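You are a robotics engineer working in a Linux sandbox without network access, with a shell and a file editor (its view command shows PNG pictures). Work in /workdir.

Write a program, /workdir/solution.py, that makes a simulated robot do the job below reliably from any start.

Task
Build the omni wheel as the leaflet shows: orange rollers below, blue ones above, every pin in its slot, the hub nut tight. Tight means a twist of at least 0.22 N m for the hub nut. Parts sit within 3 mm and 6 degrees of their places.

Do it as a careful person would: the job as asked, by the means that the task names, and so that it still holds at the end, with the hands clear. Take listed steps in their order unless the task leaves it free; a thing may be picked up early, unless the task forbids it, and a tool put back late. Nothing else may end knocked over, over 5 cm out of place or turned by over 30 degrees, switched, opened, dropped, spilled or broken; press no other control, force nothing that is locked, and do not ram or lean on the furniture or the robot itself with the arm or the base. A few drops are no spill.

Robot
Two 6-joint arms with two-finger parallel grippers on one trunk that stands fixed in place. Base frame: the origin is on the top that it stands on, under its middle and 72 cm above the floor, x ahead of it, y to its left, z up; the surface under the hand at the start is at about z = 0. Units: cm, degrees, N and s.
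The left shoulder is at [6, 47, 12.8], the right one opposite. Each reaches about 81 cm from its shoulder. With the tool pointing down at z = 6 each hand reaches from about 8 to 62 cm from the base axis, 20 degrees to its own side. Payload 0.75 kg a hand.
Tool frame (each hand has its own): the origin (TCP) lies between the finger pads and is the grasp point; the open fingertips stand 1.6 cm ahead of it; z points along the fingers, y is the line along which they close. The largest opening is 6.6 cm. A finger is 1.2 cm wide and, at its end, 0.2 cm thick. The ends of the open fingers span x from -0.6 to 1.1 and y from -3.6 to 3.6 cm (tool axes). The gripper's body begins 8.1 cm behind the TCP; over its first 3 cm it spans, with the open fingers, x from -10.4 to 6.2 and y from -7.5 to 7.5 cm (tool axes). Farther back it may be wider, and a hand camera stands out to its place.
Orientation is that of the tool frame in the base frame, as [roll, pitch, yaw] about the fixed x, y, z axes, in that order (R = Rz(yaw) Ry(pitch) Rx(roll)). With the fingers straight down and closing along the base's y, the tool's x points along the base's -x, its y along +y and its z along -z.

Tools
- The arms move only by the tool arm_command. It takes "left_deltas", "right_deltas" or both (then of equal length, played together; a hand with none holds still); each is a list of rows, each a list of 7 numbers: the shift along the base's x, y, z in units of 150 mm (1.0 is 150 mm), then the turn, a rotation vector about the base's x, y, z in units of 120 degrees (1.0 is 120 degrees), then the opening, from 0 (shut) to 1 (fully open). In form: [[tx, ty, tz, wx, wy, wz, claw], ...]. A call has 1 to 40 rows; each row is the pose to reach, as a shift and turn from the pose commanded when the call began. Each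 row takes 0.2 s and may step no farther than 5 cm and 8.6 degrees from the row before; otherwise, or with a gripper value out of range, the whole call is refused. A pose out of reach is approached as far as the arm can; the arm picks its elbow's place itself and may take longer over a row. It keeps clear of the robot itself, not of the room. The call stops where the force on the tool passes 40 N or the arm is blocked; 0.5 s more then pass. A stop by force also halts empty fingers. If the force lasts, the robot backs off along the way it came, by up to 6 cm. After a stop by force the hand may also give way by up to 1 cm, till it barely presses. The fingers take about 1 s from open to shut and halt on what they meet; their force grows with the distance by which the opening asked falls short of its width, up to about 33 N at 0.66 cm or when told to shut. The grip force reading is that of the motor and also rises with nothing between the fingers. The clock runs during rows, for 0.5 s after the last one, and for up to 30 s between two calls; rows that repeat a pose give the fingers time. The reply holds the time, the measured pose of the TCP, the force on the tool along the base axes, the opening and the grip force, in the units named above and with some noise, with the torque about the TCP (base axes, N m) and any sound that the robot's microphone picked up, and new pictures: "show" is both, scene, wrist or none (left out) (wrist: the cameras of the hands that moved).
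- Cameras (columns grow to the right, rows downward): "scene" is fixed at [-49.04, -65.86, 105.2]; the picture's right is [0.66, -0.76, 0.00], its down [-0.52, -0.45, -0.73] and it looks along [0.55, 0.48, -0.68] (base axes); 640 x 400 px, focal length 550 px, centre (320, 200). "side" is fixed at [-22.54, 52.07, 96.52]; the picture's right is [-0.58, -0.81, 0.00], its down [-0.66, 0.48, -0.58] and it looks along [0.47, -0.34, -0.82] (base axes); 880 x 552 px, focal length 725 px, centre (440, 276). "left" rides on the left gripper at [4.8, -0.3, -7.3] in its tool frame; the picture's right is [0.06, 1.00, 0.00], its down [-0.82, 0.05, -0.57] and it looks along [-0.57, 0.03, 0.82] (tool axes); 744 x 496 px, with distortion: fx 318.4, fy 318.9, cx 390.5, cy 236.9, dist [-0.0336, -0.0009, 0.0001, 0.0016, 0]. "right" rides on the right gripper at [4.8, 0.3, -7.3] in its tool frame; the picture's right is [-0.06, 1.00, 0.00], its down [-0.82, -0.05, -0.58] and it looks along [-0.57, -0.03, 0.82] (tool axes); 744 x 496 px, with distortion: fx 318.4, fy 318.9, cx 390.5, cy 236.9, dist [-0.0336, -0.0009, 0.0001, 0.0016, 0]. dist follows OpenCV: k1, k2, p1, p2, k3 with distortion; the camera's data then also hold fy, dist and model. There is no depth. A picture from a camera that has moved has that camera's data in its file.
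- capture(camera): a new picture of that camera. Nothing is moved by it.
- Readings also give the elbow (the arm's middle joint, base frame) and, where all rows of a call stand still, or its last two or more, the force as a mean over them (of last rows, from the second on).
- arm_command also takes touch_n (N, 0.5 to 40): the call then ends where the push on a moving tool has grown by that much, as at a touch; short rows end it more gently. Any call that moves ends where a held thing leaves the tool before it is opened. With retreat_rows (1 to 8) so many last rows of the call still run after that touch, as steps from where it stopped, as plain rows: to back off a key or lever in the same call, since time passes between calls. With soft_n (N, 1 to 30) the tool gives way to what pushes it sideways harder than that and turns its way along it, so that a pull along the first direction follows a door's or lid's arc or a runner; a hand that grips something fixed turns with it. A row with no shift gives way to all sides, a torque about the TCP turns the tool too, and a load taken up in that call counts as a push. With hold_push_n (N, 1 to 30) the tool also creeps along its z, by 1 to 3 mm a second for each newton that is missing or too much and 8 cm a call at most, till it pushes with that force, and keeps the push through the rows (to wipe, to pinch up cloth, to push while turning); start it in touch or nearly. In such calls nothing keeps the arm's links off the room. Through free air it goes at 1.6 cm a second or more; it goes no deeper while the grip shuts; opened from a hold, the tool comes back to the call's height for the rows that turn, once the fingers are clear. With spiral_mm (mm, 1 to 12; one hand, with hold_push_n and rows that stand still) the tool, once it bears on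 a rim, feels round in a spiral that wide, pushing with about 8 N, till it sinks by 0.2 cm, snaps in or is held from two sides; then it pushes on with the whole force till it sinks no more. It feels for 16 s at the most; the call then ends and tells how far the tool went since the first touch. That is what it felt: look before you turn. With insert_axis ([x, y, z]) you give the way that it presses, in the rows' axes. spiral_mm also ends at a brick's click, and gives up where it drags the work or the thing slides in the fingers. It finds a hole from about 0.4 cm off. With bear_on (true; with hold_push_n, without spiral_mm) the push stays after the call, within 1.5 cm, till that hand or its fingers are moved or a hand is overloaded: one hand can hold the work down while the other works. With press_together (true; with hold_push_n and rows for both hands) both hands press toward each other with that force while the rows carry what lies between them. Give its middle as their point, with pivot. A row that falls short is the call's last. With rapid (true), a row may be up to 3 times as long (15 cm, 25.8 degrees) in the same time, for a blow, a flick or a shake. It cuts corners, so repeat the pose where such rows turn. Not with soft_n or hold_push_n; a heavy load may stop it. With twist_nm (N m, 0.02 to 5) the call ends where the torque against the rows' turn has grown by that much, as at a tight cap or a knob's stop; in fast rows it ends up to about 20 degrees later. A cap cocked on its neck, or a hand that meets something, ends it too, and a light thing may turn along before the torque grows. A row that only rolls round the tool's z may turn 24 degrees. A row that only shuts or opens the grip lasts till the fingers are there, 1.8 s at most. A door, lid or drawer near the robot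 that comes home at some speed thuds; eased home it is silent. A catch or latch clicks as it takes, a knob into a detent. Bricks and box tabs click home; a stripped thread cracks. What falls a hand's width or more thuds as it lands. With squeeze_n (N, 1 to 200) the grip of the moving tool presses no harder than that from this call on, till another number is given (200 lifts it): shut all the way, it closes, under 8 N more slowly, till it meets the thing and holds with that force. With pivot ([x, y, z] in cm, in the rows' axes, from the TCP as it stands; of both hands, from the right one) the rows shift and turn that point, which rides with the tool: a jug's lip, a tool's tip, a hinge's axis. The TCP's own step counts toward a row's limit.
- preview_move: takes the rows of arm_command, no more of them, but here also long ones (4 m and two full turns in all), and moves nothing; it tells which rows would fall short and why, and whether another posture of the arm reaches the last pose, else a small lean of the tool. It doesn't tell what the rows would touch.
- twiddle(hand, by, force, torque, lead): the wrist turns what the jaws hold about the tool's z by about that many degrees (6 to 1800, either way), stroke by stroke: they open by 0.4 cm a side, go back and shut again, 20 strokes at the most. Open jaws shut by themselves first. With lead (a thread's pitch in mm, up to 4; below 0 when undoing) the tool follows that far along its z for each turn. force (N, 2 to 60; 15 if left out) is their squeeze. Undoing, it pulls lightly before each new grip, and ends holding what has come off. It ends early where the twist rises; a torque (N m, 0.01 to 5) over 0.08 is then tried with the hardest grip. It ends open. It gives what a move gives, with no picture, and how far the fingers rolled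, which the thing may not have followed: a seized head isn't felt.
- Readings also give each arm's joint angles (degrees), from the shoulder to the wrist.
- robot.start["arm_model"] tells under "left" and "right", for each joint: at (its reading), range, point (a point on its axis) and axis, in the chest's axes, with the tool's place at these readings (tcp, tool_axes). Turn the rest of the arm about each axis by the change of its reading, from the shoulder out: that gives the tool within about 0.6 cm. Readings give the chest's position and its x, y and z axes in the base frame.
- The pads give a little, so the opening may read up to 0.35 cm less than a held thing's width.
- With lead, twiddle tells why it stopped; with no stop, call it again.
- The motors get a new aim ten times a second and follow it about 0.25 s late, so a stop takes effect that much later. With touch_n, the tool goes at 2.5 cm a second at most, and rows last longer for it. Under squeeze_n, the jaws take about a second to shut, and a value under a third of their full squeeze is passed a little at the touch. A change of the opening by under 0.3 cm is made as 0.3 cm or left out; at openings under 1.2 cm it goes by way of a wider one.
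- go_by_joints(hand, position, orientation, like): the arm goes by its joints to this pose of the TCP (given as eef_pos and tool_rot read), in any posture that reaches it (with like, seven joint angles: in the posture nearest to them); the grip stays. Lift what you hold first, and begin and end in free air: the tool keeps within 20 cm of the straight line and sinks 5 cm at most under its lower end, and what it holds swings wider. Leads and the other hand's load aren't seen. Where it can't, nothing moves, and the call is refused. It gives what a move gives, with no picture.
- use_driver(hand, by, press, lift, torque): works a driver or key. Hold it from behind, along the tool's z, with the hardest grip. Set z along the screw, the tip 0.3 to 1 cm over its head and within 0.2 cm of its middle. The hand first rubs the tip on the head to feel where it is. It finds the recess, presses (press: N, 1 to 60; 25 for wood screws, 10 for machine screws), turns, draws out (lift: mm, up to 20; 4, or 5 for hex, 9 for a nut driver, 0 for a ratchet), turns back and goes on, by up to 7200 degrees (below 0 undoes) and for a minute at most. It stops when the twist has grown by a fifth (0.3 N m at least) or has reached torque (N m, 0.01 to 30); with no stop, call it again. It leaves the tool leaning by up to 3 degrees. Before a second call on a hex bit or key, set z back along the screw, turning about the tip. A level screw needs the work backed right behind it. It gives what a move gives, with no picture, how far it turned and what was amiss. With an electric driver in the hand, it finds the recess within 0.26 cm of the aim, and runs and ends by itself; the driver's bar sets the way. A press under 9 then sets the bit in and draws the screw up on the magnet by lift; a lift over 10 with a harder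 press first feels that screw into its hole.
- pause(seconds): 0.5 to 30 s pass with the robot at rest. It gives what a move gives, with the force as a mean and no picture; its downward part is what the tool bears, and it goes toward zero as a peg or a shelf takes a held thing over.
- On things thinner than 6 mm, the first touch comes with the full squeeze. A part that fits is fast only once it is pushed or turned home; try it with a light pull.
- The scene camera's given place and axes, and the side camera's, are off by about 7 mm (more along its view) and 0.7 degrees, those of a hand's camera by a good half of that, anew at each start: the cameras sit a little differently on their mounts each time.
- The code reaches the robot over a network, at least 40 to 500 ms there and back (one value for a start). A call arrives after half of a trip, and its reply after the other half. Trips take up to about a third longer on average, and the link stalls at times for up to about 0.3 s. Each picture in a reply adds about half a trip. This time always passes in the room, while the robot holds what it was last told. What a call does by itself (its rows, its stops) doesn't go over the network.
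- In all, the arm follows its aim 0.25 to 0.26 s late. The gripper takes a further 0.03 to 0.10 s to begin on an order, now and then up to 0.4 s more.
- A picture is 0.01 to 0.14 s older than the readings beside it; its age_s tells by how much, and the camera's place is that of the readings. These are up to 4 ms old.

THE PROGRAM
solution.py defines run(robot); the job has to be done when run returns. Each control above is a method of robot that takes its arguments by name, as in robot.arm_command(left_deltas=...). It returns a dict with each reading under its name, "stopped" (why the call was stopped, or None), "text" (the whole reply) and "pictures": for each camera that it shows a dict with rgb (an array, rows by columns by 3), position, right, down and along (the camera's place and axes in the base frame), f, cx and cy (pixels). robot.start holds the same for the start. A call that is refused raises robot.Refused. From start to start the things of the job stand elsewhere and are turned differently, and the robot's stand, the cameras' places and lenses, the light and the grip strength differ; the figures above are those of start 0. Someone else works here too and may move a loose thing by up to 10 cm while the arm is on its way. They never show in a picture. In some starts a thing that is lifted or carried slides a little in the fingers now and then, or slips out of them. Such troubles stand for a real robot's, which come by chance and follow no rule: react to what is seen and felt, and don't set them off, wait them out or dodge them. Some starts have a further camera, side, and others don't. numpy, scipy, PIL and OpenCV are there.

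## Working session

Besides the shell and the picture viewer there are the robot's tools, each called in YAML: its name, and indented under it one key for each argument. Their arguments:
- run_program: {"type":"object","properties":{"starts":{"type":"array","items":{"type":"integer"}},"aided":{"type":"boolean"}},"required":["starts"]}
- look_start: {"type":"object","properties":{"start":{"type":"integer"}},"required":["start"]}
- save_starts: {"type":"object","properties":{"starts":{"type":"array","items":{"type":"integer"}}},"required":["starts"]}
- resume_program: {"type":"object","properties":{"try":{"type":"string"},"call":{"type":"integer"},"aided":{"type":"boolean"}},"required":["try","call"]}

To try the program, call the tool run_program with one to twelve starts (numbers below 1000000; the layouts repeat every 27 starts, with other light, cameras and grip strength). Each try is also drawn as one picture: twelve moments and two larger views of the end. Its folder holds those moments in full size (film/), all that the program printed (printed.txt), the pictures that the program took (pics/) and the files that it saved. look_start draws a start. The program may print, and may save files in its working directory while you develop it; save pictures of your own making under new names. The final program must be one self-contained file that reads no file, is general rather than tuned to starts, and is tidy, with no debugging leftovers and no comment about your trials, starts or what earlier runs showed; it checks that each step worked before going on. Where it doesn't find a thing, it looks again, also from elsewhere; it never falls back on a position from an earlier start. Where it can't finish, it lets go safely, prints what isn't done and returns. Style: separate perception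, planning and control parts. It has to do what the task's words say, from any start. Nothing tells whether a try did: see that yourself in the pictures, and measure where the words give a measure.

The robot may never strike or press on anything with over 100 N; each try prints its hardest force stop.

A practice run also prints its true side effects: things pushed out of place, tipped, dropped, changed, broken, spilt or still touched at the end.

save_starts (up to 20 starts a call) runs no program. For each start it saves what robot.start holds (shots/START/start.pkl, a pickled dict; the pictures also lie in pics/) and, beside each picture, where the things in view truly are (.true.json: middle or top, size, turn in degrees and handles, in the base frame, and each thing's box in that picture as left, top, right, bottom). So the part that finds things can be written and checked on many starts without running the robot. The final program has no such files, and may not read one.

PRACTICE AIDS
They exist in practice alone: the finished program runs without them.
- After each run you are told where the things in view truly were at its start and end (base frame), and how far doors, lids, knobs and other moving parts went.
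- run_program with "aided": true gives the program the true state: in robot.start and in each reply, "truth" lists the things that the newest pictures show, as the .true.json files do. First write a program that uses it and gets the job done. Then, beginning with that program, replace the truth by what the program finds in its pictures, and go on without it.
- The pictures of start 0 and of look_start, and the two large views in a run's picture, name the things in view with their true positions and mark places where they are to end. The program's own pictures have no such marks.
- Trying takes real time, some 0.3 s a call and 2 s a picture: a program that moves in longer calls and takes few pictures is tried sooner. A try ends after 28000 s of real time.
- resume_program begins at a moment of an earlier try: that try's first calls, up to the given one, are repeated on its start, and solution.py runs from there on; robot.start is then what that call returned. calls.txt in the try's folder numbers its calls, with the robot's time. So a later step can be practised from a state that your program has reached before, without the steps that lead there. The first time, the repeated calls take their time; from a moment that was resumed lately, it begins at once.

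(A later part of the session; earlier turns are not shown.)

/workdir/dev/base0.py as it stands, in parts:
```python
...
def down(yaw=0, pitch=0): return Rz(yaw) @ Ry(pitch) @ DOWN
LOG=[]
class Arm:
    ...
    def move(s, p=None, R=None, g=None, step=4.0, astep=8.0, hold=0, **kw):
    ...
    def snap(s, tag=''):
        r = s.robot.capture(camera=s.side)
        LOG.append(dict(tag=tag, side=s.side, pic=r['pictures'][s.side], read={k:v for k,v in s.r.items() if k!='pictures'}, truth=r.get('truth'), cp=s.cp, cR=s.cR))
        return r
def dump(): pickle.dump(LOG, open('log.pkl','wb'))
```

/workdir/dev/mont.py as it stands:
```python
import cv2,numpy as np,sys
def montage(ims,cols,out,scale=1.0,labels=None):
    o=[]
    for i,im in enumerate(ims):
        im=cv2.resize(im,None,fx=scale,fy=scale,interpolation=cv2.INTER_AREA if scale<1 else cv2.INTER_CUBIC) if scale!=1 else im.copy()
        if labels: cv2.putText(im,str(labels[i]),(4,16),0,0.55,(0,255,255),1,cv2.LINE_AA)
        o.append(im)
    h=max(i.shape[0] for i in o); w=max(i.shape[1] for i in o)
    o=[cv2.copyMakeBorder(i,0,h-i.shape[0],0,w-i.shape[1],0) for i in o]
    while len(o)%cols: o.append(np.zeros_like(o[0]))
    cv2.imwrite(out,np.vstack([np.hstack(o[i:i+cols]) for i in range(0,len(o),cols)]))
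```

View /workdir/tmp/a.png

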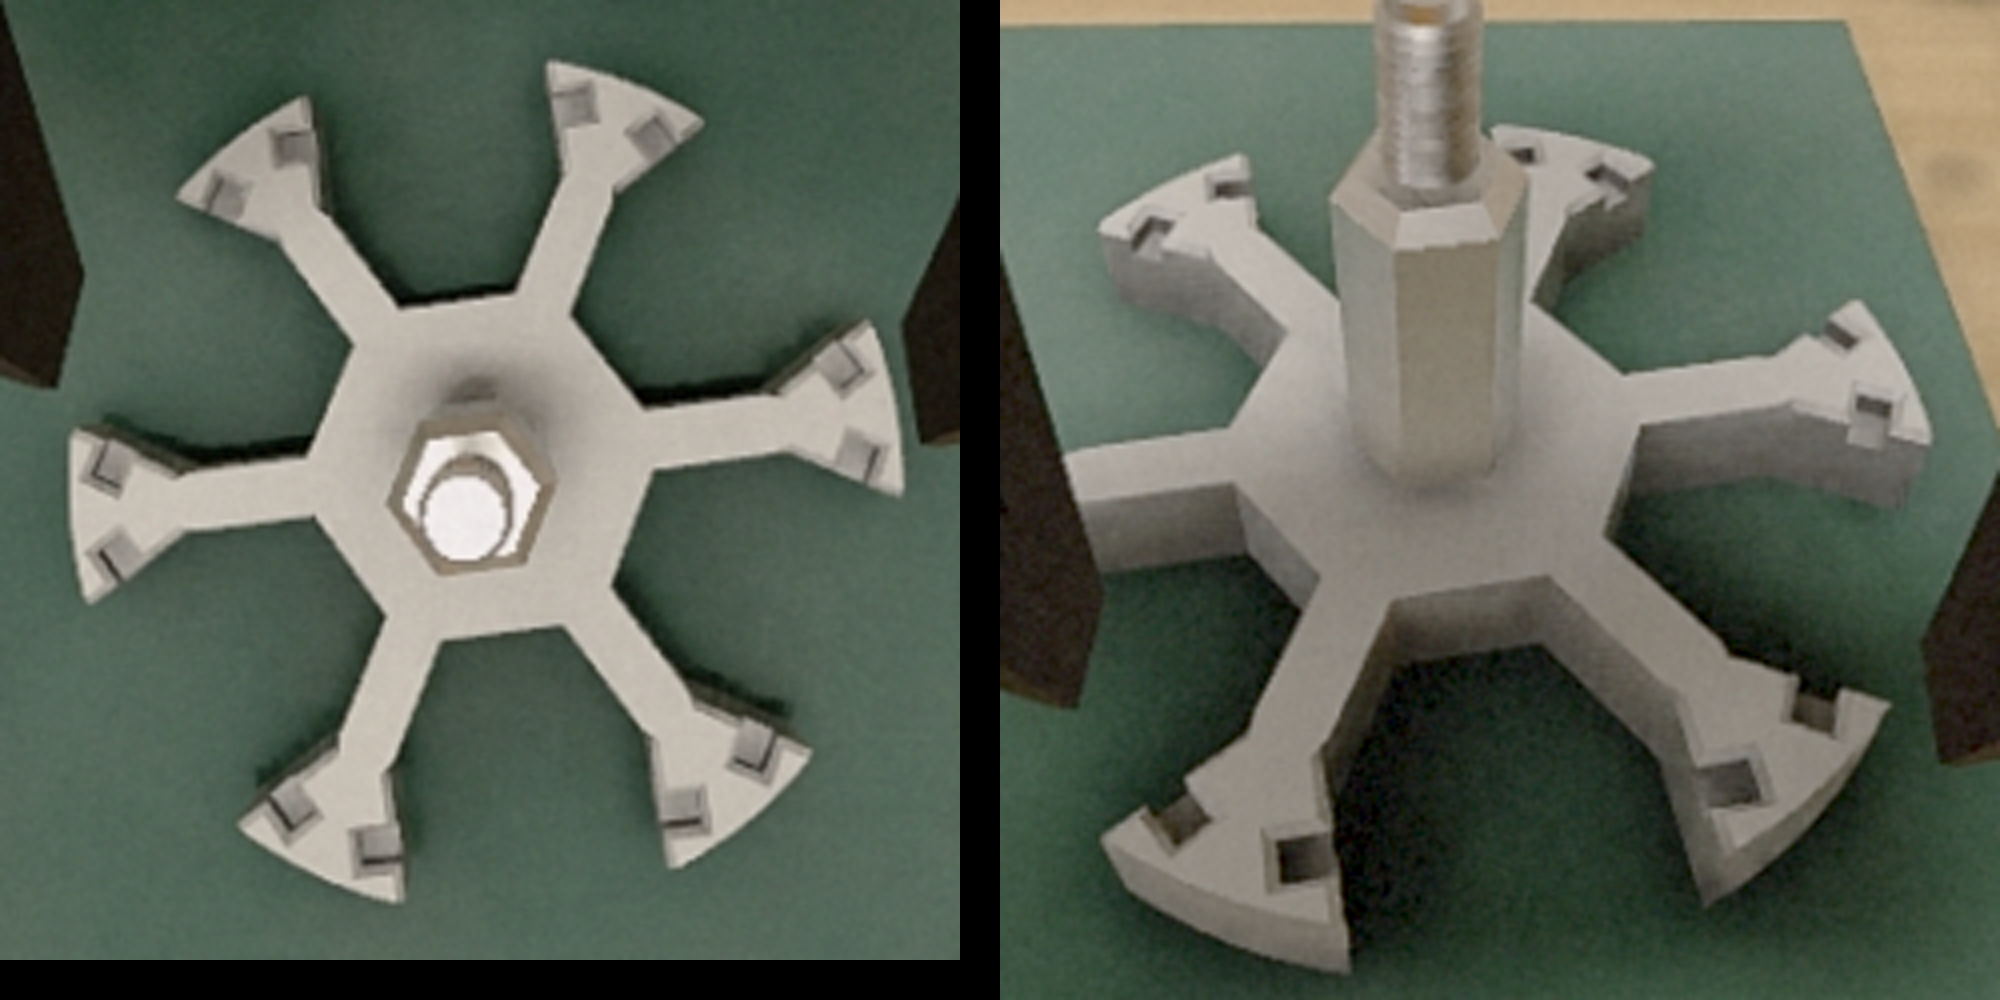

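View /workdir/tmp/b.png

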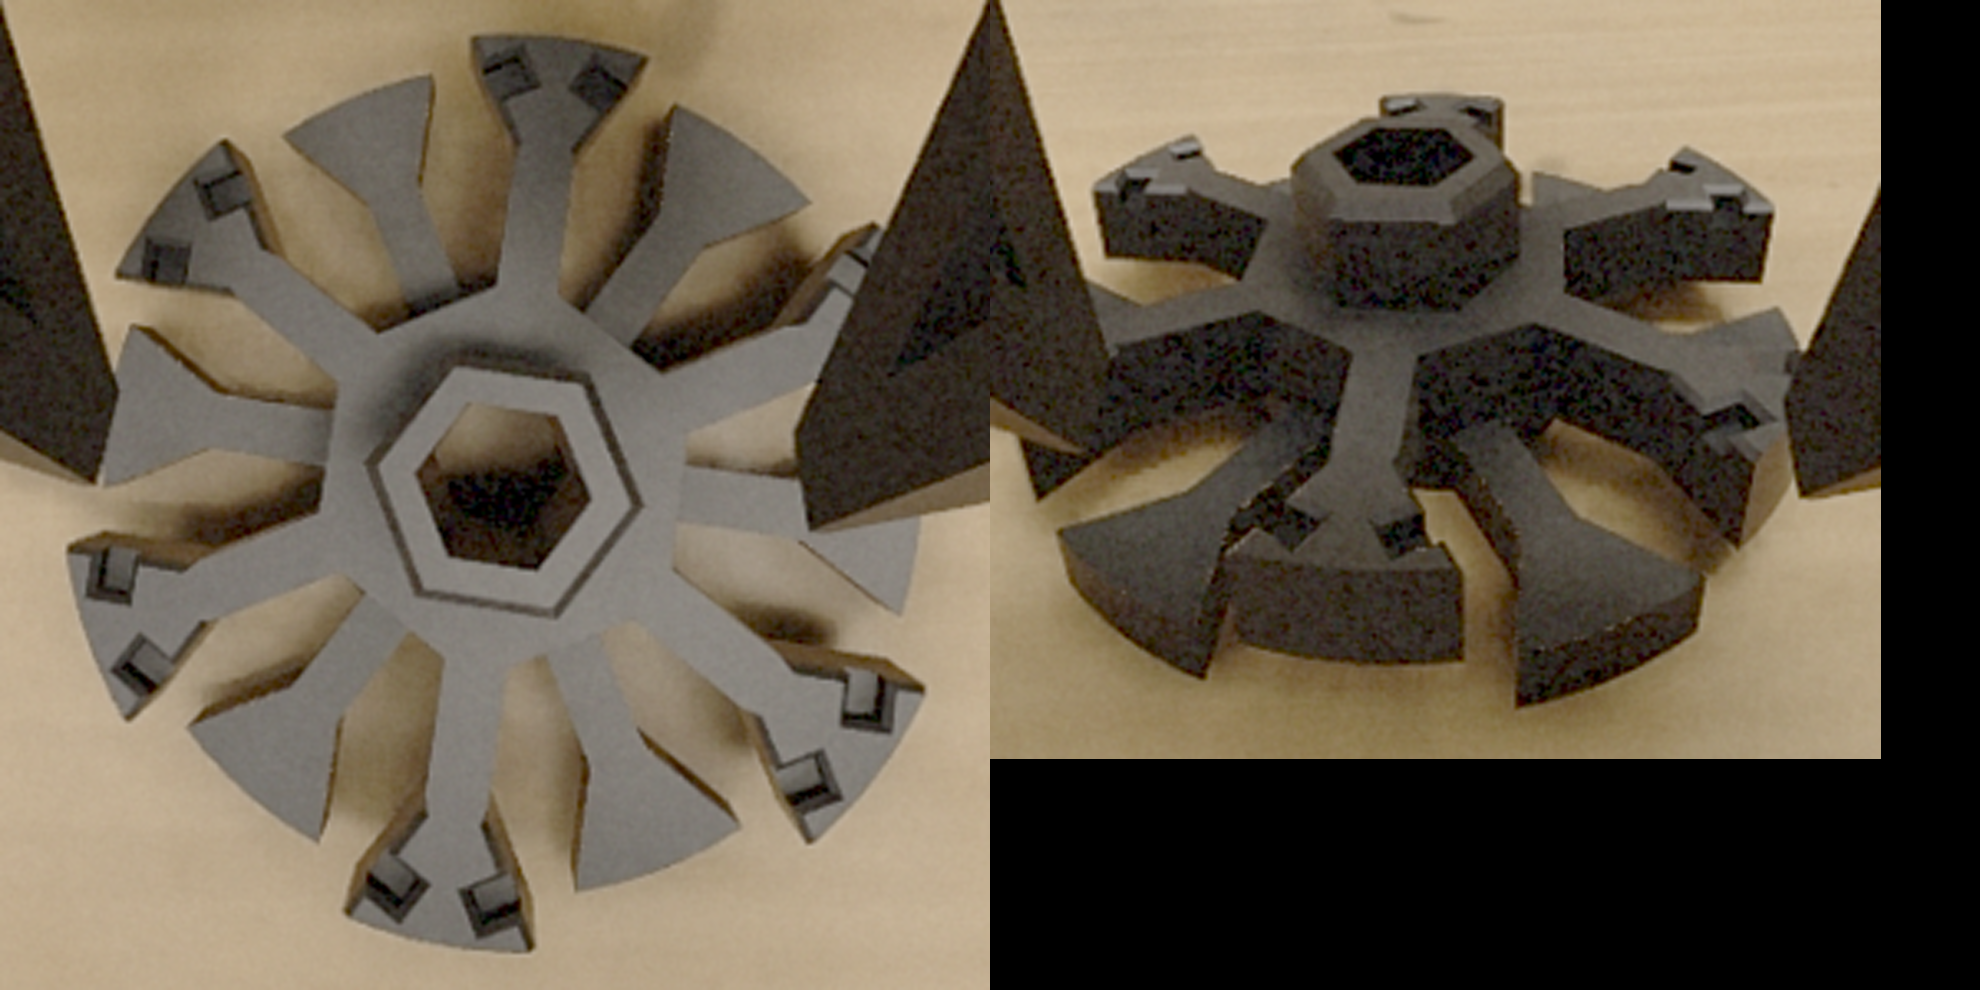

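```bash
cd /workdir; cat > dev/meas.py <<'EOF'
import sys; sys.path.insert(0,'dev')
from mont import *
import pickle
from scipy.spatial.transform import Rotation as Rot
L=pickle.load(open('runs/003_start0/log.pkl','rb'))
def KD(p): return np.array([[p['f'],0,p['cx']],[0,p['fy'],p['cy']],[0,0,1.]]), np.array(p['dist'],float)
def unflip(pts,x0,y0,s):
    pts=(np.array(pts,float)+0.5)/s-0.5+[x0,y0]
    return np.array([743,495])-pts
def tips(off=0):
    a=np.radians([k*60+d+off for k in range(6) for d in (18,42)])
    return np.c_[6.2*np.cos(a),6.2*np.sin(a),0*a]
def pnp(i,obj,px):
    K,D=KD(L[i]['pic'])
    ok,r,t=cv2.solvePnP(obj,px,K,D,flags=cv2.SOLVEPNP_SQPNP)
    r,t=cv2.solvePnPRefineLM(obj,px,K,D,r,t)
    e=cv2.projectPoints(obj,r,t,K,D)[0][:,0]-px
    p=L[i]['pic']; Rc=np.c_[p['right'],p['down'],p['along']]
    Rw=Rc@cv2.Rodrigues(r)[0]; tw=Rc@t[:,0]+p['position']
    print('rms',np.sqrt((e**2).mean()),'world',tw.round(2),Rot.from_matrix(Rw).as_euler('xyz',degrees=True).round(1))
    return r,t
def rect(i,r,t,z=0,ext=(-6.5,6.5,-6.5,6.5),s=100,gam=.7,grid=0.5):
    K,D=KD(L[i]['pic'])
    xs=np.arange(ext[0],ext[1],1/s); ys=np.arange(ext[3],ext[2],-1/s)
    X,Y=np.meshgrid(xs,ys)
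    P=np.stack([X,Y,X*0+z],-1).reshape(-1,3)@cv2.Rodrigues(r)[0].T+t[:,0]
    u=P[:,:2]/P[:,2:]; r2=(u**2).sum(1,keepdims=True)
    k1,k2,p1,p2,_=D
    x,y=u[:,:1],u[:,1:]
    ud=u*(1+k1*r2+k2*r2**2)+np.c_[2*p1*x*y+p2*(r2+2*x*x),p1*(r2+2*y*y)+2*p2*x*y]
    m=(ud*[K[0,0],K[1,1]]+K[:2,2]).reshape(*X.shape,2).astype(np.float32)
    im=cv2.remap(L[i]['pic']['rgb'][...,::-1].copy(),m[...,0],m[...,1],cv2.INTER_CUBIC)
    im=(255*(im/255.)**gam).astype(np.uint8)
    for gx in np.arange(np.ceil(ext[0]/grid)*grid,ext[1],grid):
        for gy in np.arange(np.ceil(ext[2]/grid)*grid,ext[3],grid):
            cv2.circle(im,(int(round((gx-ext[0])*s)),int(round((ext[3]-gy)*s))),2 if (gx%1==0 and gy%1==0) else 1,(0,0,255),-1)
    return im
if __name__=='__main__':
    px=unflip([(902,496),(868,320),(703,121),(548,61),(307,97),(177,196),(70,432),(88,604),(238,824),(402,903),(672,869),(812,750)],245,230,4)
    r,t=pnp(5,tips(),px)
    a=rect(5,r,t,ext=(-1,6.5,-4.5,4.5),s=120)
    px=unflip([(925,690),(1000,0),(1000,0),(648,58),(473,37),(226,139),(115,277),(67,550),(128,722),(344,912),(534,951),(810,843)],230,180,3.3)
    sel=[0,3,4,5,6,7,8,9,10,11]
    o=np.roll(tips(),-1,0)
    r,t=pnp(11,o[sel],px[sel])
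    b=rect(11,r,t,ext=(-6.5,1,-4.5,4.5),s=120,gam=0.5)
    montage([a,b],2,'tmp/a.png')
EOF
python3 dev/meas.py
```

```text
rms 0.3043686770283443 world [29.48  7.59  2.57] [  -3.8   -2.9 -108.6]
rms 0.5202763830211282 world [39.92 52.05  2.5 ] [   3.2   -2.2 -155.3]
```

View /workdir/tmp/a.png

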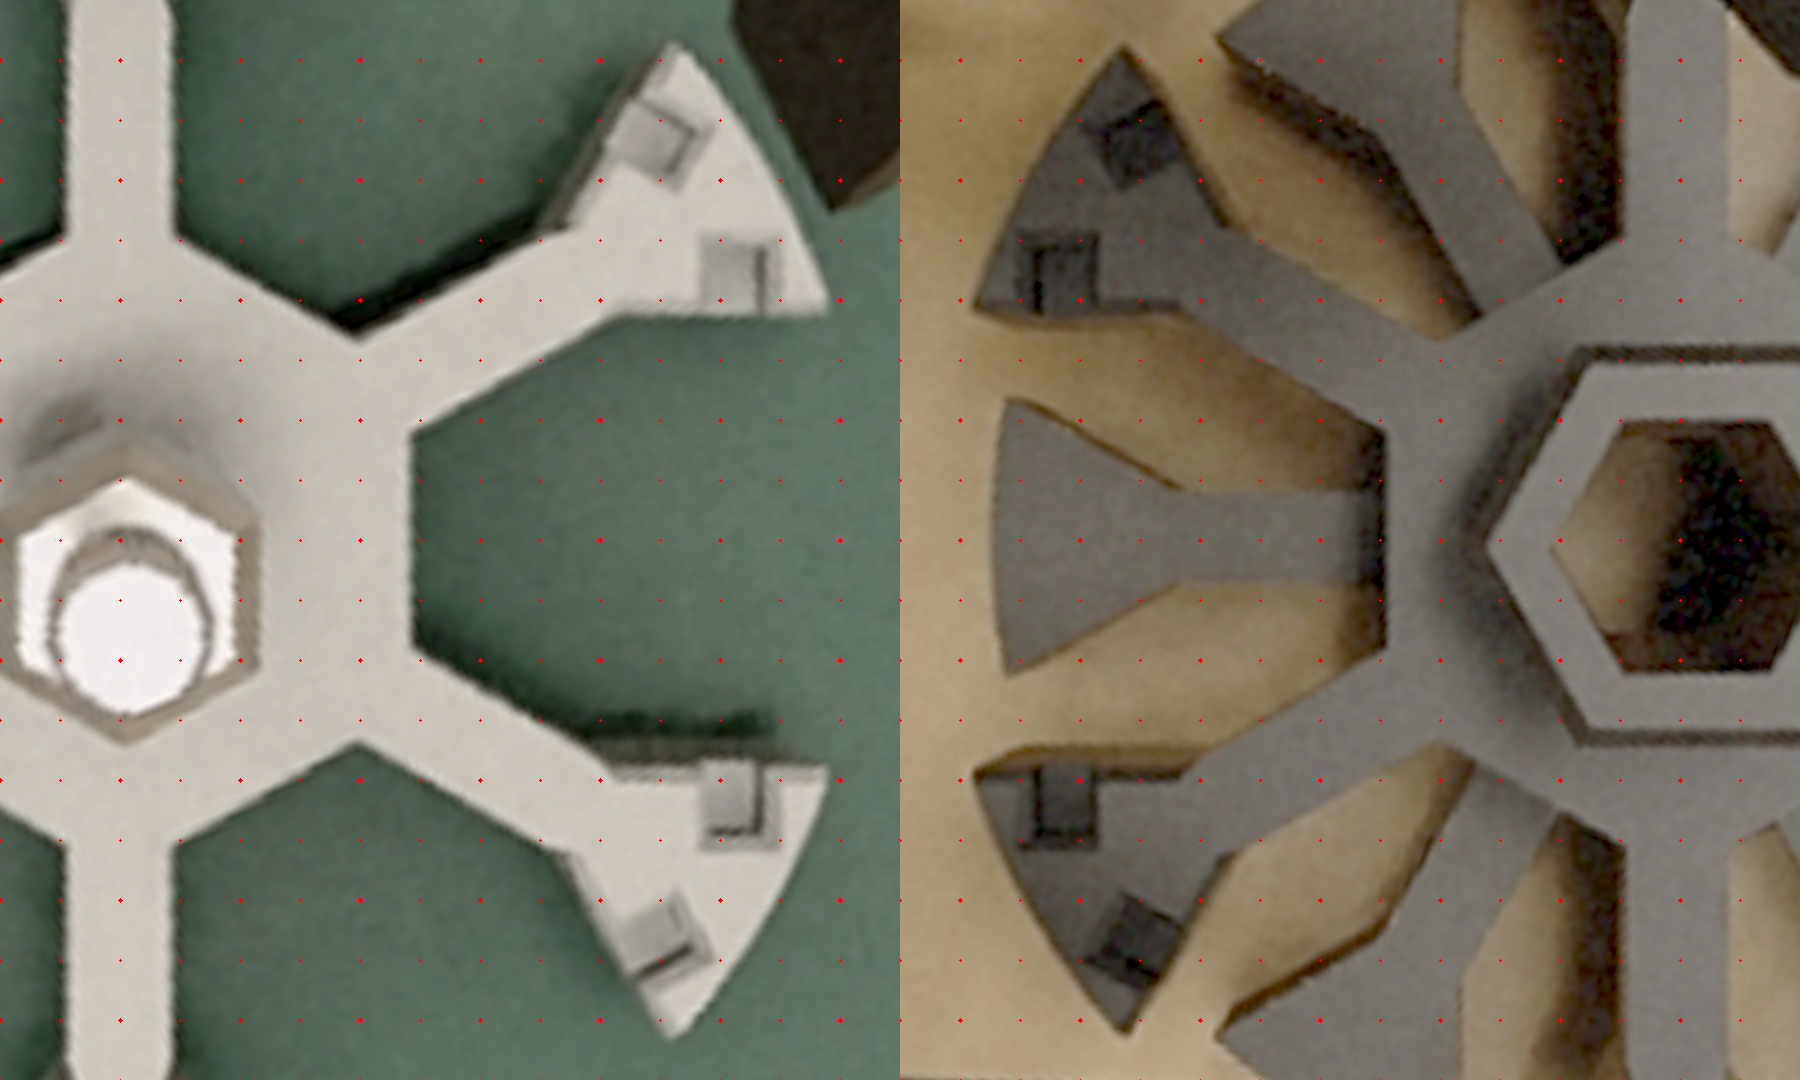

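```bash
cd /workdir; cat > dev/kin0.py <<'EOF'
import numpy as np
from scipy.spatial.transform import Rotation as Rot
def rot(ax,a):
    c,s=np.cos(np.radians(a)),np.sin(np.radians(a))
    return {'x':np.array([[1,0,0],[0,c,-s],[0,s,c]]),'y':np.array([[c,0,s],[0,1,0],[-s,0,c]]),'z':np.array([[c,-s,0],[s,c,0],[0,0,1]])}[ax]
# left-signed angles: pan (about z), lift, bend, roll, flex, spin ; sg=+1 left -1 right
def fk(q,sg,L3=20.0):
    S=np.array([6,47*sg,12.8])
    R=rot('z',-sg*q[0])@rot('y',q[1])
    E=S+R@[6,0,30]
    R=R@rot('y',q[2])
    W=E+R@[0,0,30]
    R=R@rot('z',-sg*q[3])@rot('y',q[4])@rot('z',-sg*q[5])
    return W+R@[0,0,L3],R,E,W
def ik(p,R,sg,ref,L3=20.0):
    S=np.array([6,47*sg,12.8]); W=p-R[:,2]*L3; d=W-S
    pan=np.degrees(np.arctan2(d[1],d[0])); r=np.hypot(d[0],d[1]); D=np.hypot(r,d[2])
    a,b=np.hypot(6,30),30.; off=np.degrees(np.arctan2(6,30))
    c=(D*D-a*a-b*b)/(2*a*b)
    bend=np.degrees(np.arccos(np.clip(c,-1,1)))
    lift=np.degrees(np.arctan2(r,d[2])-np.arctan2(b*np.sin(np.radians(bend)),a+b*np.cos(np.radians(bend))))-off
    bend+=off
    M=(rot('z',pan)@rot('y',lift+bend)).T@R
    flex=np.degrees(np.arccos(np.clip(M[2,2],-1,1)))
    roll=np.degrees(np.arctan2(M[1,2],M[0,2])); spin=np.degrees(np.arctan2(M[2,1],-M[2,0]))
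    q=np.array([-sg*pan,lift,bend,-sg*roll,flex,-sg*spin])
    return q
EOF
python3 -c "
import sys; sys.path.insert(0,'dev')
from kin0 import *
import pickle
np.set_printoptions(suppress=True,linewidth=200)
L=pickle.load(open('runs/003_start0/log.pkl','rb'))
for l in L:
    s=l['side']; sg=1 if s=='left' else -1; r=l['read']
    q=np.delete(r[s+'_joint angles'],2); p=np.array(r[s+'_eef_pos']); R=Rot.from_euler('xyz',r[s+'_tool_rot'],degrees=True).as_matrix()
    P,RR,E,W=fk(q,sg)
    print(s,(P-p).round(2),Rot.from_matrix(RR@R.T).as_rotvec(degrees=True).round(1),(E-r[s+'_elbow']).round(2),(ik(p,R,sg,q)-q).round(2),'cmd err',(ik(p,R,sg,q)-ik(l['cp'],l['cR'],sg,q)).round(2))
"
```

```text
left [ 0.02 -0.03  0.01] [-0.   0.  -0.1] [ 0.03 -0.05 -0.  ] [ 0.02 -0.05  0.09 -0.04  0.01  0.13] cmd err [-0.08 -0.64  0.68  0.17  0.07 -0.25]
left [-0.   -0.04 -0.1 ] [ 0.1  0.1 -0.1] [ 0.06 -0.05  0.02] [-0.01 -0.15  0.07 -0.05 -0.04  0.09] cmd err [ 0.26 -0.81 -0.04  0.1   0.43 -0.54]
left [-0.04 -0.05 -0.1 ] [-0.   0.1 -0. ] [-0.03 -0.08 -0.08] [-0.02 -0.24  0.31 -0.11 -0.13  0.04] cmd err [-0.07 -3.09  6.2   0.18 -3.11  0.74]
left [ 0.02 -0.05 -0.09] [ 0.   0.1 -0.1] [-0.    0.01 -0.03] [ 0.02 -0.14  0.05 -0.07  0.04  0.1 ] cmd err [ 0.35  1.88 -0.49 -0.77 -0.33  0.43]
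left [-0.01 -0.06 -0.  ] [-0.   0.1 -0.1] [ 0.01 -0.05 -0.01] [-0.02 -0.09  0.13 -0.07 -0.03  0.09] cmd err [ 0.31  0.43 -0.15 -0.57  0.43  0.42]
left [ 0.01 -0.04 -0.05] [-0.1 -0.  -0.1] [ 0.02 -0.08 -0.03] [-0.02 -0.06  0.02  0.01  0.08  0.11] cmd err [ 0.28 -1.22  1.47 -0.67 -1.05  0.48]
left [ 0.01 -0.07 -0.03] [-0.1  0.1  0. ] [ 0.02 -0.05 -0.05] [ 0.02 -0.11  0.12 -0.11  0.05  0.05] cmd err [-0.03  1.28  0.03  0.19  0.35 -0.2 ]
left [ 0.02 -0.06 -0.06] [ 0.  0. -0.] [ 0.04 -0.05 -0.05] [-0.01 -0.16  0.12 -0.    0.02  0.03] cmd err [ 0.14 -1.18  0.09 -0.1   0.37  0.08]
left [-0.02 -0.02 -0.14] [ 0.   0.1 -0.1] [ 0.02 -0.03 -0.03] [-0.   -0.16 -0.04 -0.02  0.2   0.05] cmd err [0.1  1.14 0.06 0.15 0.52 0.02]
left [ 0.01 -0.02 -0.02] [-0.   0.1 -0.1] [ 0.06  0.02 -0.01] [-0.03 -0.1   0.07 -0.   -0.09  0.02] cmd err [-0.42 -1.    0.3   0.9   0.47 -0.76]
left [ 0.05  0.01 -0.02] [-0.  0.  0.] [-0.01 -0.01 -0.04] [ 0.03 -0.11  0.1  -0.05  0.    0.03] cmd err [-0.65 -1.36 -0.62  1.05  1.46 -1.15]
left [ 0.02  0.02 -0.04] [ 0.   0.1 -0. ] [-0.02  0.03 -0.05] [ 0.   -0.11  0.09  0.04 -0.03  0.01] cmd err [-0.43 -1.41  1.22  0.74 -0.51 -0.57]
left [0.05 0.02 0.01] [ 0.1 -0.  -0.1] [-0.03 -0.02  0.01] [-0.04 -0.07  0.09  0.08  0.02  0.07] cmd err [-0.84  0.13 -0.74  1.59  2.47 -2.34]
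right [-0.02  0.03  0.  ] [-0.   0.   0.1] [0.02 0.03 0.01] [-0.1  -0.    0.01 -0.01 -0.02  0.05] cmd err [-1.25 -0.59 -0.8   0.49  1.57 -1.3 ]
right [0.03 0.03 0.01] [-0. -0.  0.] [-0.02  0.   -0.02] [-0.06 -0.07  0.06  0.04  0.04 -0.04] cmd err [-1.19 -2.65 -0.4   0.54  1.98 -1.38]
right [0.04 0.02 0.01] [ 0.  0. -0.] [0.   0.   0.03] [ 0.01 -0.09  0.13 -0.02 -0.08 -0.01] cmd err [-0.42 -2.23  1.18 -0.01  0.09 -0.18]
right [ 0.03  0.01 -0.02] [-0.   0.1  0.1] [ 0.    0.06 -0.05] [ 0.04 -0.11  0.1  -0.05 -0.06  0.12] cmd err [-0.52 -1.58  1.56  0.85  0.06 -0.85]
right [ 0.02  0.05 -0.06] [-0.   0.   0.1] [0.04 0.03 0.  ] [-0.04 -0.15  0.09  0.01  0.03  0.05] cmd err [-0.11 -1.42  0.34 -0.19  0.25 -0.01]
right [0.04 0.06 0.03] [ 0.  -0.1  0. ] [ 0.   -0.   -0.01] [-0.04 -0.05  0.14  0.02 -0.03 -0.03] cmd err [-0.61 -0.83  0.59  1.32  0.89 -0.89]
right [ 0.03  0.03 -0.05] [-0.  0. -0.] [0.01 0.07 0.  ] [ 0.06 -0.12  0.04 -0.02  0.07  0.05] cmd err [-0.78 -1.61  0.11  1.08  1.18 -0.79]
```

```bash
cd /workdir; cat dev/base0.py dev/kin0.py > solution.py; cat >> solution.py <<'EOF'
REC=[]
def jmove(A,q,hold=0,tag='',n=1):
    sg=1 if A.side=='left' else -1
    p,R,_,_=fk(q,sg)
    d = p - A.cp; w = Rot.from_matrix(R @ A.cR.T).as_rotvec(degrees=True)
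    n = max(n, int(np.ceil(max(np.linalg.norm(d)/4, np.linalg.norm(w)/8))))
    rows = [[*(d*k/n/15), *(w*k/n/120), A.g] for k in range(1,n+1)]; rows+=[rows[-1]]*hold
    A.r=A.robot.arm_command(**{A.side+'_deltas': [[float(x) for x in r] for r in rows]})
    A.cp,A.cR=p,R
    qm=ik(A.p,A.R,sg,q)
    REC.append(dict(tag=tag,t=A.r['time_s'],qc=q.copy(),qm=qm,J=np.delete(A.r[A.side+'_joint angles'],2),F=A.r[A.side+'_ft_force'],side=A.side))
    return qm
def run(robot):
    L, Rr = Arm(robot,'left'), Arm(robot,'right')
    Rr.move([25,-36,22], down())
    L.move([28,8,13], down(0,10))
    q0=ik(L.cp,L.cR,1,None)
    for i in range(4): jmove(L,q0,hold=3,tag='hold')
    s=np.array([1,1,-1,1,1,1.])
    seq=np.r_[np.arange(0.25,3.1,0.25),np.arange(2.75,-3.1,-0.25),np.arange(-2.75,3.1,0.25)]
    for i,a in enumerate(seq):
        jmove(L,q0+s*a,tag='ramp')
        if i%3==2: L.snap('ramp'); LOG[-1]['rec']=len(REC)-1
    for i in range(3): jmove(L,q0+s*a,hold=8,tag='hold')
    for a in [-3,3,0,3,0,-3,0,1.5,-1.5]:
        jmove(L,q0+s*a,tag='step'); jmove(L,q0+s*a,hold=3,tag='hold')
    dump(); pickle.dump(REC,open('rec.pkl','wb'))
EOF
```

```text
(no output)
```

run_program:
  starts: [0]

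```text
start 0: the program ran to its end; ended at 93 s after 107 calls; force stops 0; side effects: none; picture: runs/004_start0/film.png
truly, at the start (base frame, cm): wheel hub middle [30.4, 8.0, 4.0], turned -170.0 degrees; middle plate middle [40.2, 53.3, 2.2], turned -69.0 degrees; cover plate middle [22.5, -36.1, 1.1], turned -20.0 degrees; roller middle [47.4, 4.0, 1.1], turned 135.0 degrees; roller middle [19.7, 20.3, 1.1], turned -154.0 degrees; roller middle [14.3, 8.4, 1.1], turned 82.0 degrees; roller middle [47.5, 14.0, 1.1], turned 16.0 degrees; roller middle [45.9, 26.7, 1.1], turned 135.0 degrees; roller middle [5.4, 31.8, 1.1], turned -58.0 degrees; roller middle [44.6, -2.6, 1.1], turned 38.0 degrees; roller middle [26.5, 18.9, 1.3], turned -10.0 degrees; roller middle [37.7, -5.9, 1.7], turned -95.0 degrees; roller middle [18.1, -9.5, 1.1], turned 6.0 degrees; roller middle [14.5, 0.9, 1.1], turned -55.0 degrees; roller middle [35.9, -23.5, 1.1], turned 162.0 degrees; hub nut middle [12.4, -16.0, 0.8], turned 50.0 degrees
truly, at the end (base frame, cm): wheel hub middle [30.4, 8.0, 4.0], turned -170.0 degrees; middle plate middle [40.2, 53.3, 2.2], turned -69.0 degrees; cover plate middle [22.5, -36.1, 1.1], turned -20.0 degrees; roller middle [47.4, 4.0, 1.1], turned 135.0 degrees; roller middle [19.7, 20.3, 1.1], turned -154.0 degrees; roller middle [14.3, 8.4, 1.1], turned 82.0 degrees; roller middle [47.5, 14.0, 1.1], turned 16.0 degrees; roller middle [5.4, 31.8, 1.1], turned -58.0 degrees; roller middle [44.6, -2.6, 1.1], turned 38.0 degrees; roller middle [26.5, 18.9, 1.3], turned -10.0 degrees; roller middle [37.7, -5.9, 1.7], turned -95.0 degrees; roller middle [18.1, -9.5, 1.1], turned 6.0 degrees; roller middle [14.5, 0.9,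 1.1], turned -55.0 degrees; roller middle [35.9, -23.5, 1.1], turned 162.0 degrees; hub nut middle [12.4, -16.0, 0.8], turned 50.0 degrees; roller rest middle [32.1, -5.4, 1.0], turned -95.0 degrees
right t 1.8 cmd [ 25. -36.  22.] err [0.16 0.16 0.39] [ 0.1  0.5 -0.1] F [6.7, 3.5, 5.3] J [29.9, -25.8, 0.0, 115.9, 0.4, 90.3, 30.0] op 6.59 None
left t 3.5 cmd [28.  8. 13.] err [0.   0.53 0.6 ] [ 0.1 -0.5  0.1] F [-4.6, 6.2, -0.1] J [56.7, 21.5, 0.0, 78.5, 7.9, 85.4, 55.7] op 6.59 None
```

```bash
cd /workdir; python3 -c "
import pickle,glob,numpy as np
np.set_printoptions(suppress=True,linewidth=200,formatter={'float':lambda x:f'{x:6.2f}'})
d=sorted(glob.glob('runs/*'))[-1];print(d)
R=pickle.load(open(d+'/rec.pkl','rb'));q0=R[0]['qc'];print(q0)
for r in R: print(r['tag'],f'{r[\"t\"]:5.1f}',f'{(r[\"qc\"]-q0)[0]:5.2f}',r['qm']-q0,r['qm']-r['qc'])
"
```

```text
runs/004_start0
[ 56.85  22.64  77.89   8.39  85.03  55.71]
hold   4.9  0.00 [ -0.11  -1.02   0.71  -0.45   0.25   0.07] [ -0.11  -1.02   0.71  -0.45   0.25   0.07]
hold   6.4  0.00 [ -0.10  -0.96   0.61  -0.45   0.29   0.09] [ -0.10  -0.96   0.61  -0.45   0.29   0.09]
hold   7.9  0.00 [ -0.10  -0.88   0.46  -0.45   0.35   0.10] [ -0.10  -0.88   0.46  -0.45   0.35   0.10]
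hold   9.3  0.00 [ -0.11  -0.90   0.51  -0.39   0.24   0.08] [ -0.11  -0.90   0.51  -0.39   0.24   0.08]
ramp  10.1  0.25 [  0.16  -0.78   0.55  -0.20   0.17   0.31] [ -0.09  -1.03   0.80  -0.45  -0.08   0.06]
ramp  11.0  0.50 [  0.54  -0.68   0.41  -0.09   0.21   0.57] [  0.04  -1.18   0.91  -0.59  -0.29   0.07]
ramp  11.8  0.75 [  0.85  -0.54   0.42   0.18   0.20   0.74] [  0.10  -1.29   1.17  -0.57  -0.55  -0.01]
ramp  12.9  1.00 [  1.03   0.00  -0.18   0.54   0.81   0.89] [  0.03  -1.00   0.82  -0.46  -0.19  -0.11]
ramp  13.7  1.25 [  1.32   0.09  -0.31   0.58   0.80   1.29] [  0.07  -1.16   0.94  -0.67  -0.45   0.04]
ramp  14.6  1.50 [  1.43   0.54  -0.71   0.99   1.23   1.84] [ -0.07  -0.96   0.79  -0.51  -0.27   0.34]
ramp  15.6  1.75 [  1.69   0.74  -0.88   1.27   1.33   1.97] [ -0.06  -1.01   0.87  -0.48  -0.42   0.22]
ramp  16.6  2.00 [  1.94   0.81  -0.98   1.50   1.36   2.10] [ -0.06  -1.19   1.02  -0.50  -0.64   0.10]
ramp  17.4  2.25 [  2.14   1.11  -1.12   1.89   1.72   2.34] [ -0.11  -1.14   1.13  -0.36  -0.53   0.09]
ramp  18.5  2.50 [  2.55   1.33  -1.34   2.06   1.84   2.73] [  0.05  -1.17   1.16  -0.44  -0.66   0.23]
ramp  19.4  2.75 [  2.76   1.48  -1.54   2.25   1.98   2.83] [  0.01  -1.27   1.21  -0.50  -0.77   0.08]
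ramp  20.2  3.00 [  2.91   2.07  -2.19   2.59   2.64   3.06] [ -0.09  -0.93   0.81  -0.41  -0.36   0.06]
ramp  21.3  2.75 [  2.95   2.03  -2.14   2.51   2.57   3.09] [  0.20  -0.72   0.61  -0.24  -0.18   0.34]
ramp  22.1  2.50 [  2.75   2.04  -2.19   2.41   2.58   3.01] [  0.25  -0.46   0.31  -0.09   0.08   0.51]
ramp  23.0  2.25 [  2.46   2.12  -2.25   2.25   2.42   2.74] [  0.21  -0.13   0.00  -0.00   0.17   0.49]
ramp  24.0  2.00 [  2.17   2.07  -2.10   1.95   2.22   2.46] [  0.17   0.07  -0.10  -0.05   0.22   0.46]
ramp  25.0  1.75 [  1.90   2.16  -2.01   1.74   2.19   2.27] [  0.15   0.41  -0.26  -0.01   0.44   0.52]
ramp  25.9  1.50 [  1.73   2.03  -1.52   1.43   1.57   2.07] [  0.23   0.53  -0.02  -0.07   0.07   0.57]
ramp  26.9  1.25 [  1.54   2.07  -1.31   1.17   1.55   1.86] [  0.29   0.82  -0.06  -0.08   0.30   0.61]
ramp  27.8  1.00 [  1.28   2.02  -0.98   0.81   1.08   1.70] [  0.28   1.02   0.02  -0.19   0.08   0.70]
ramp  28.7  0.75 [  1.06   2.07  -1.07   0.50   1.22   1.51] [  0.31   1.32  -0.32  -0.25   0.47   0.76]
ramp  29.7  0.50 [  0.86   2.00  -0.49   0.14   0.53   1.28] [  0.36   1.50   0.01  -0.36   0.03   0.78]
ramp  30.5  0.25 [  0.52   1.91  -0.42   0.02   0.54   0.96] [  0.27   1.66  -0.17  -0.23   0.29   0.71]
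ramp  31.4  0.00 [  0.22   1.58  -0.21  -0.31   0.39   0.23] [  0.22   1.58  -0.21  -0.31   0.39   0.23]
ramp  32.4 -0.25 [  0.09   1.29   0.10  -0.61   0.08   0.14] [  0.34   1.54  -0.15  -0.36   0.33   0.39]
ramp  33.3 -0.50 [ -0.26   1.06   0.38  -0.64  -0.29  -0.21] [  0.24   1.56  -0.12  -0.14   0.21   0.29]
ramp  34.1 -0.75 [ -0.41   0.95   0.47  -0.91  -0.41  -0.32] [  0.34   1.70  -0.28  -0.16   0.34   0.43]
ramp  35.2 -1.00 [ -0.67   0.70   0.71  -1.26  -0.61  -0.43] [  0.33   1.70  -0.29  -0.26   0.39   0.57]
ramp  36.0 -1.25 [ -0.94   0.35   1.10  -1.48  -0.88  -0.68] [  0.31   1.60  -0.15  -0.23   0.37   0.57]
ramp  36.9 -1.50 [ -1.24   0.16   1.27  -1.78  -1.13  -0.93] [  0.26   1.66  -0.23  -0.28   0.37   0.57]
ramp  38.0 -1.75 [ -1.46  -0.29   1.71  -2.04  -1.63  -1.11] [  0.29   1.46  -0.04  -0.29   0.12   0.64]
ramp  38.8 -2.00 [ -1.79  -0.65   2.04  -2.17  -1.77  -1.42] [  0.21   1.35   0.04  -0.17   0.23   0.58]
ramp  39.6 -2.25 [ -1.99  -0.72   2.20  -2.38  -2.09  -1.59] [  0.26   1.53  -0.05  -0.13   0.16   0.66]
ramp  40.6 -2.50 [ -2.22  -1.14   2.58  -2.73  -2.44  -2.27] [  0.28   1.36   0.08  -0.23   0.06   0.23]
ramp  41.5 -2.75 [ -2.47  -1.49   2.96  -2.86  -2.80  -2.39] [  0.28   1.26   0.21  -0.11  -0.05   0.36]
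ramp  42.3 -3.00 [ -2.76  -1.58   3.11  -2.98  -3.02  -2.67] [  0.24   1.42   0.11   0.02  -0.02   0.33]
ramp  43.4 -2.75 [ -2.71  -1.61   3.12  -2.99  -3.00  -2.72] [  0.04   1.14   0.37  -0.24  -0.25   0.03]
ramp  44.2 -2.50 [ -2.56  -1.71   3.25  -2.81  -2.92  -2.60] [ -0.06   0.79   0.75  -0.31  -0.42  -0.10]
ramp  45.1 -2.25 [ -2.29  -1.75   3.20  -2.63  -2.75  -2.35] [ -0.04   0.50   0.95  -0.38  -0.50  -0.10]
ramp  46.1 -2.00 [ -1.93  -1.70   3.06  -2.53  -2.63  -2.00] [  0.07   0.30   1.06  -0.53  -0.63   0.00]
ramp  47.0 -1.75 [ -1.69  -1.74   2.85  -2.36  -2.27  -1.86] [  0.06   0.01   1.10  -0.61  -0.52  -0.11]
ramp  47.8 -1.50 [ -1.44  -1.74   2.50  -2.10  -2.11  -1.10] [  0.06  -0.24   1.00  -0.60  -0.61   0.40]
ramp  48.8 -1.25 [ -1.14  -1.77   2.25  -1.85  -1.68  -0.91] [  0.11  -0.52   1.00  -0.60  -0.43   0.34]
ramp  49.6 -1.00 [ -0.87  -1.75   2.13  -1.61  -1.57  -0.75] [  0.13  -0.75   1.13  -0.61  -0.57   0.25]
ramp  50.5 -0.75 [ -0.76  -1.73   1.66  -1.16  -1.07  -0.64] [ -0.01  -0.98   0.91  -0.41  -0.32   0.11]
ramp  51.5 -0.50 [ -0.47  -1.74   1.67  -1.00  -1.13  -0.37] [  0.03  -1.24   1.17  -0.50  -0.63   0.13]
ramp  52.4 -0.25 [ -0.24  -1.50   1.41  -0.74  -0.95  -0.25] [  0.01  -1.25   1.16  -0.49  -0.70  -0.00]
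ramp  53.2  0.00 [  0.01  -1.02   1.05  -0.38  -0.53   0.04] [  0.01  -1.02   1.05  -0.38  -0.53   0.04]
ramp  54.3  0.25 [  0.25  -0.94   1.01  -0.29  -0.54   0.17] [  0.00  -1.19   1.26  -0.54  -0.79  -0.08]
ramp  55.3  0.50 [  0.42  -0.46   0.35   0.14   0.26   0.32] [ -0.08  -0.96   0.85  -0.36  -0.24  -0.18]
ramp  56.1  0.75 [  0.78  -0.42   0.29   0.27   0.26   0.76] [  0.03  -1.17   1.04  -0.48  -0.49   0.01]
ramp  57.2  1.00 [  0.91   0.07  -0.21   0.62   0.84   0.87] [ -0.09  -0.93   0.79  -0.38  -0.16  -0.13]
ramp  58.0  1.25 [  1.33   0.18  -0.38   0.61   0.92   1.29] [  0.08  -1.07   0.87  -0.64  -0.33   0.04]
ramp  58.9  1.50 [  1.58   0.36  -0.36   0.98   0.90   1.47] [  0.08  -1.14   1.14  -0.52  -0.60  -0.03]
ramp  60.0  1.75 [  1.80   0.86  -1.02   1.26   1.53   1.69] [  0.05  -0.89   0.73  -0.49  -0.22  -0.06]
ramp  60.9  2.00 [  2.05   0.92  -1.12   1.37   1.59   1.93] [  0.05  -1.08   0.88  -0.63  -0.41  -0.07]
ramp  61.7  2.25 [  2.19   1.39  -1.56   1.88   2.10   2.42] [ -0.06  -0.86   0.69  -0.37  -0.15   0.17]
ramp  62.8  2.50 [  2.61   1.47  -1.71   1.85   2.21   2.64] [  0.11  -1.03   0.79  -0.65  -0.29   0.14]
ramp  63.6  2.75 [  2.75   1.75  -1.87   2.23   2.64   2.73] [ -0.00  -1.00   0.88  -0.52  -0.11  -0.02]
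ramp  64.4  3.00 [  3.07   1.95  -2.09   2.37   2.63   3.13] [  0.07  -1.05   0.91  -0.63  -0.37   0.13]
hold  67.1  3.00 [  3.11   2.01  -2.18   2.38   2.66   3.17] [  0.11  -0.99   0.82  -0.62  -0.34   0.17]
hold  69.5  3.00 [  3.10   2.08  -2.32   2.36   2.75   3.08] [  0.10  -0.92   0.68  -0.64  -0.25   0.08]
hold  72.0  3.00 [  3.11   2.11  -2.36   2.36   2.75   3.10] [  0.11  -0.89   0.64  -0.64  -0.25   0.10]
step  73.0 -3.00 [ -2.77  -1.30   2.52  -2.92  -2.47  -2.36] [  0.23   1.70  -0.48   0.08   0.53   0.64]
hold  74.5 -3.00 [ -2.82  -1.49   2.89  -3.14  -2.84  -2.90] [  0.18   1.51  -0.11  -0.14   0.16   0.10]
step  75.6  3.00 [  2.86   1.71  -1.66   2.32   2.32   2.99] [ -0.14  -1.29   1.34  -0.68  -0.68  -0.01]
hold  77.0  3.00 [  2.98   2.00  -2.07   2.43   2.47   3.13] [ -0.02  -1.00   0.93  -0.57  -0.53   0.13]
step  77.8  0.00 [  0.32   1.63  -0.24  -0.12   0.45   0.41] [  0.32   1.63  -0.24  -0.12   0.45   0.41]
hold  79.3  0.00 [  0.22   1.56  -0.31  -0.22   0.54   0.33] [  0.22   1.56  -0.31  -0.22   0.54   0.33]
step  80.2  3.00 [  3.10   2.11  -2.36   2.19   2.86   3.19] [  0.10  -0.89   0.64  -0.81  -0.14   0.19]
hold  81.6  3.00 [  3.16   2.26  -2.54   2.29   2.90   3.34] [  0.16  -0.74   0.46  -0.71  -0.10   0.34]
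step  82.5  0.00 [  0.41   1.55  -0.18  -0.23   0.28   0.42] [  0.41   1.55  -0.18  -0.23   0.28   0.42]
hold  83.9  0.00 [  0.37   1.34   0.01  -0.35   0.11   0.39] [  0.37   1.34   0.01  -0.35   0.11   0.39]
step  84.7 -3.00 [ -2.63  -1.33   2.65  -3.02  -2.61  -2.52] [  0.37   1.67  -0.35  -0.02   0.39   0.48]
hold  86.2 -3.00 [ -2.69  -1.63   3.10  -3.10  -2.82  -2.59] [  0.31   1.37   0.10  -0.10   0.18   0.41]
step  87.0  0.00 [ -0.04  -1.12   1.08  -0.55  -0.58   0.02] [ -0.04  -1.12   1.08  -0.55  -0.58   0.02]
hold  88.4  0.00 [ -0.01  -1.00   1.03  -0.39  -0.54   0.02] [ -0.01  -1.00   1.03  -0.39  -0.54   0.02]
step  89.3  1.50 [  1.59   0.27  -0.37   0.83   0.85   1.70] [  0.09  -1.23   1.13  -0.67  -0.65   0.20]
hold  90.7  1.50 [  1.58   0.39  -0.58   0.91   1.00   1.71] [  0.08  -1.11   0.92  -0.59  -0.50   0.21]
step  91.6 -1.50 [ -1.13   0.09   1.20  -1.71  -1.09  -0.81] [  0.37   1.59  -0.30  -0.21   0.41   0.69]
hold  93.0 -1.50 [ -1.19  -0.02   1.26  -1.80  -1.09  -0.85] [  0.31   1.48  -0.24  -0.30   0.41   0.65]
```

```bash
cd /workdir; cat dev/base0.py dev/kin0.py > solution.py; cat >> solution.py <<'EOF'
def run(robot):
    L, Rr = Arm(robot,'left'), Arm(robot,'right')
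    Rr.move([38,-42,12], down(0,25))
    for g in (1,0.75,0.5,0.35,0.2,0):
        Rr.move(g=g,hold=6); Rr.snap('fing')
    Rr.move(g=1,hold=6)
    Rr.move([30,-20,28], down(0,0))
    L.move([30,20,28], down(0,0))
    Rr.move([30,-7,26], down(90,0))
    L.move([30,14,28], down(-90,-50))
    L.snap('other')
    Rr.move([30,-7,26], down(0,0)); L.snap('other')
    Rr.move(g=0.35,hold=6);  L.snap('other')
    Rr.move([30,-7,26], down(45,0)); L.snap('other')
    Rr.move([30,-7,26], down(90,0)); L.snap('other')
    Rr.move([30,-9,26], down(-45,0)); L.snap('other')
    dump()
EOF
python3 -c "
import sys; sys.path.insert(0,'dev')
from mont import *
import pickle
ims=[];
for s in range(0,24):
    d=pickle.load(open(f'shots/{s}/start.pkl','rb'))
    p=d['pictures']['left']; print(s,p['f'],p['fy'],p['cx'],p['cy'],p['dist'],p['rgb'].shape,d['left_opening'], d['pictures']['right']['f'])
    ims.append(np.ascontiguousarray(p['rgb'][::-1,::-1,::-1]))
montage(ims,4,'tmp/a.jpg',0.65,list(range(24)))
"
```

```text
0 318.4 318.9 390.5 236.9 [-0.0336 -0.0009  0.0001  0.0016  0.    ] (496, 744, 3) 6.59 318.4
1 318.4 318.9 390.5 236.9 [-0.0336 -0.0009  0.0001  0.0016  0.    ] (496, 744, 3) 6.6 318.4
2 318.4 318.9 390.5 236.9 [-0.0336 -0.0009  0.0001  0.0016  0.    ] (496, 744, 3) 6.61 318.4
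3 318.4 318.9 390.5 236.9 [-0.0336 -0.0009  0.0001  0.0016  0.    ] (496, 744, 3) 6.6 318.4
4 318.4 318.9 390.5 236.9 [-0.0336 -0.0009  0.0001  0.0016  0.    ] (496, 744, 3) 6.61 318.4
5 318.4 318.9 390.5 236.9 [-0.0336 -0.0009  0.0001  0.0016  0.    ] (496, 744, 3) 6.61 318.4
6 318.4 318.9 390.5 236.9 [-0.0336 -0.0009  0.0001  0.0016  0.    ] (496, 744, 3) 6.6 318.4
7 318.4 318.9 390.5 236.9 [-0.0336 -0.0009  0.0001  0.0016  0.    ] (496, 744, 3) 6.6 318.4
8 318.4 318.9 390.5 236.9 [-0.0336 -0.0009  0.0001  0.0016  0.    ] (496, 744, 3) 6.61 318.4
9 318.4 318.9 390.5 236.9 [-0.0336 -0.0009  0.0001  0.0016  0.    ] (496, 744, 3) 6.6 318.4
10 318.4 318.9 390.5 236.9 [-0.0336 -0.0009  0.0001  0.0016  0.    ] (496, 744, 3) 6.61 318.4
11 318.4 318.9 390.5 236.9 [-0.0336 -0.0009  0.0001  0.0016  0.    ] (496, 744, 3) 6.6 318.4
12 318.4 318.9 390.5 236.9 [-0.0336 -0.0009  0.0001  0.0016  0.    ] (496, 744, 3) 6.6 318.4
13 318.4 318.9 390.5 236.9 [-0.0336 -0.0009  0.0001  0.0016  0.    ] (496, 744, 3) 6.59 318.4
14 318.4 318.9 390.5 236.9 [-0.0336 -0.0009  0.0001  0.0016  0.    ] (496, 744, 3) 6.6 318.4
15 318.4 318.9 390.5 236.9 [-0.0336 -0.0009  0.0001  0.0016  0.    ] (496, 744, 3) 6.59 318.4
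16 318.4 318.9 390.5 236.9 [-0.0336 -0.0009  0.0001  0.0016  0.    ] (496, 744, 3) 6.6 318.4
17 318.4 318.9 390.5 236.9 [-0.0336 -0.0009  0.0001  0.0016  0.    ] (496, 744, 3) 6.59 318.4
18 318.4 318.9 390.5 236.9 [-0.0336 -0.0009  0.0001  0.0016  0.    ] (496, 744, 3) 6.59 318.4
19 318.4 318.9 390.5 236.9 [-0.0336 -0.0009  0.0001  0.0016  0.    ] (496, 744, 3) 6.6 318.4
20 318.4 318.9 390.5 236.9 [-0.0336 -0.0009  0.0001  0.0016  0.    ] (496, 744, 3) 6.59 318.4
21 318.4 318.9 390.5 236.9 [-0.0336 -0.0009  0.0001  0.0016  0.    ] (496, 744, 3) 6.6 318.4
22 318.4 318.9 390.5 236.9 [-0.0336 -0.0009  0.0001  0.0016  0.    ] (496, 744, 3) 6.61 318.4
23 318.4 318.9 390.5 236.9 [-0.0336 -0.0009  0.0001  0.0016  0.    ] (496, 744, 3) 6.59 318.4
```

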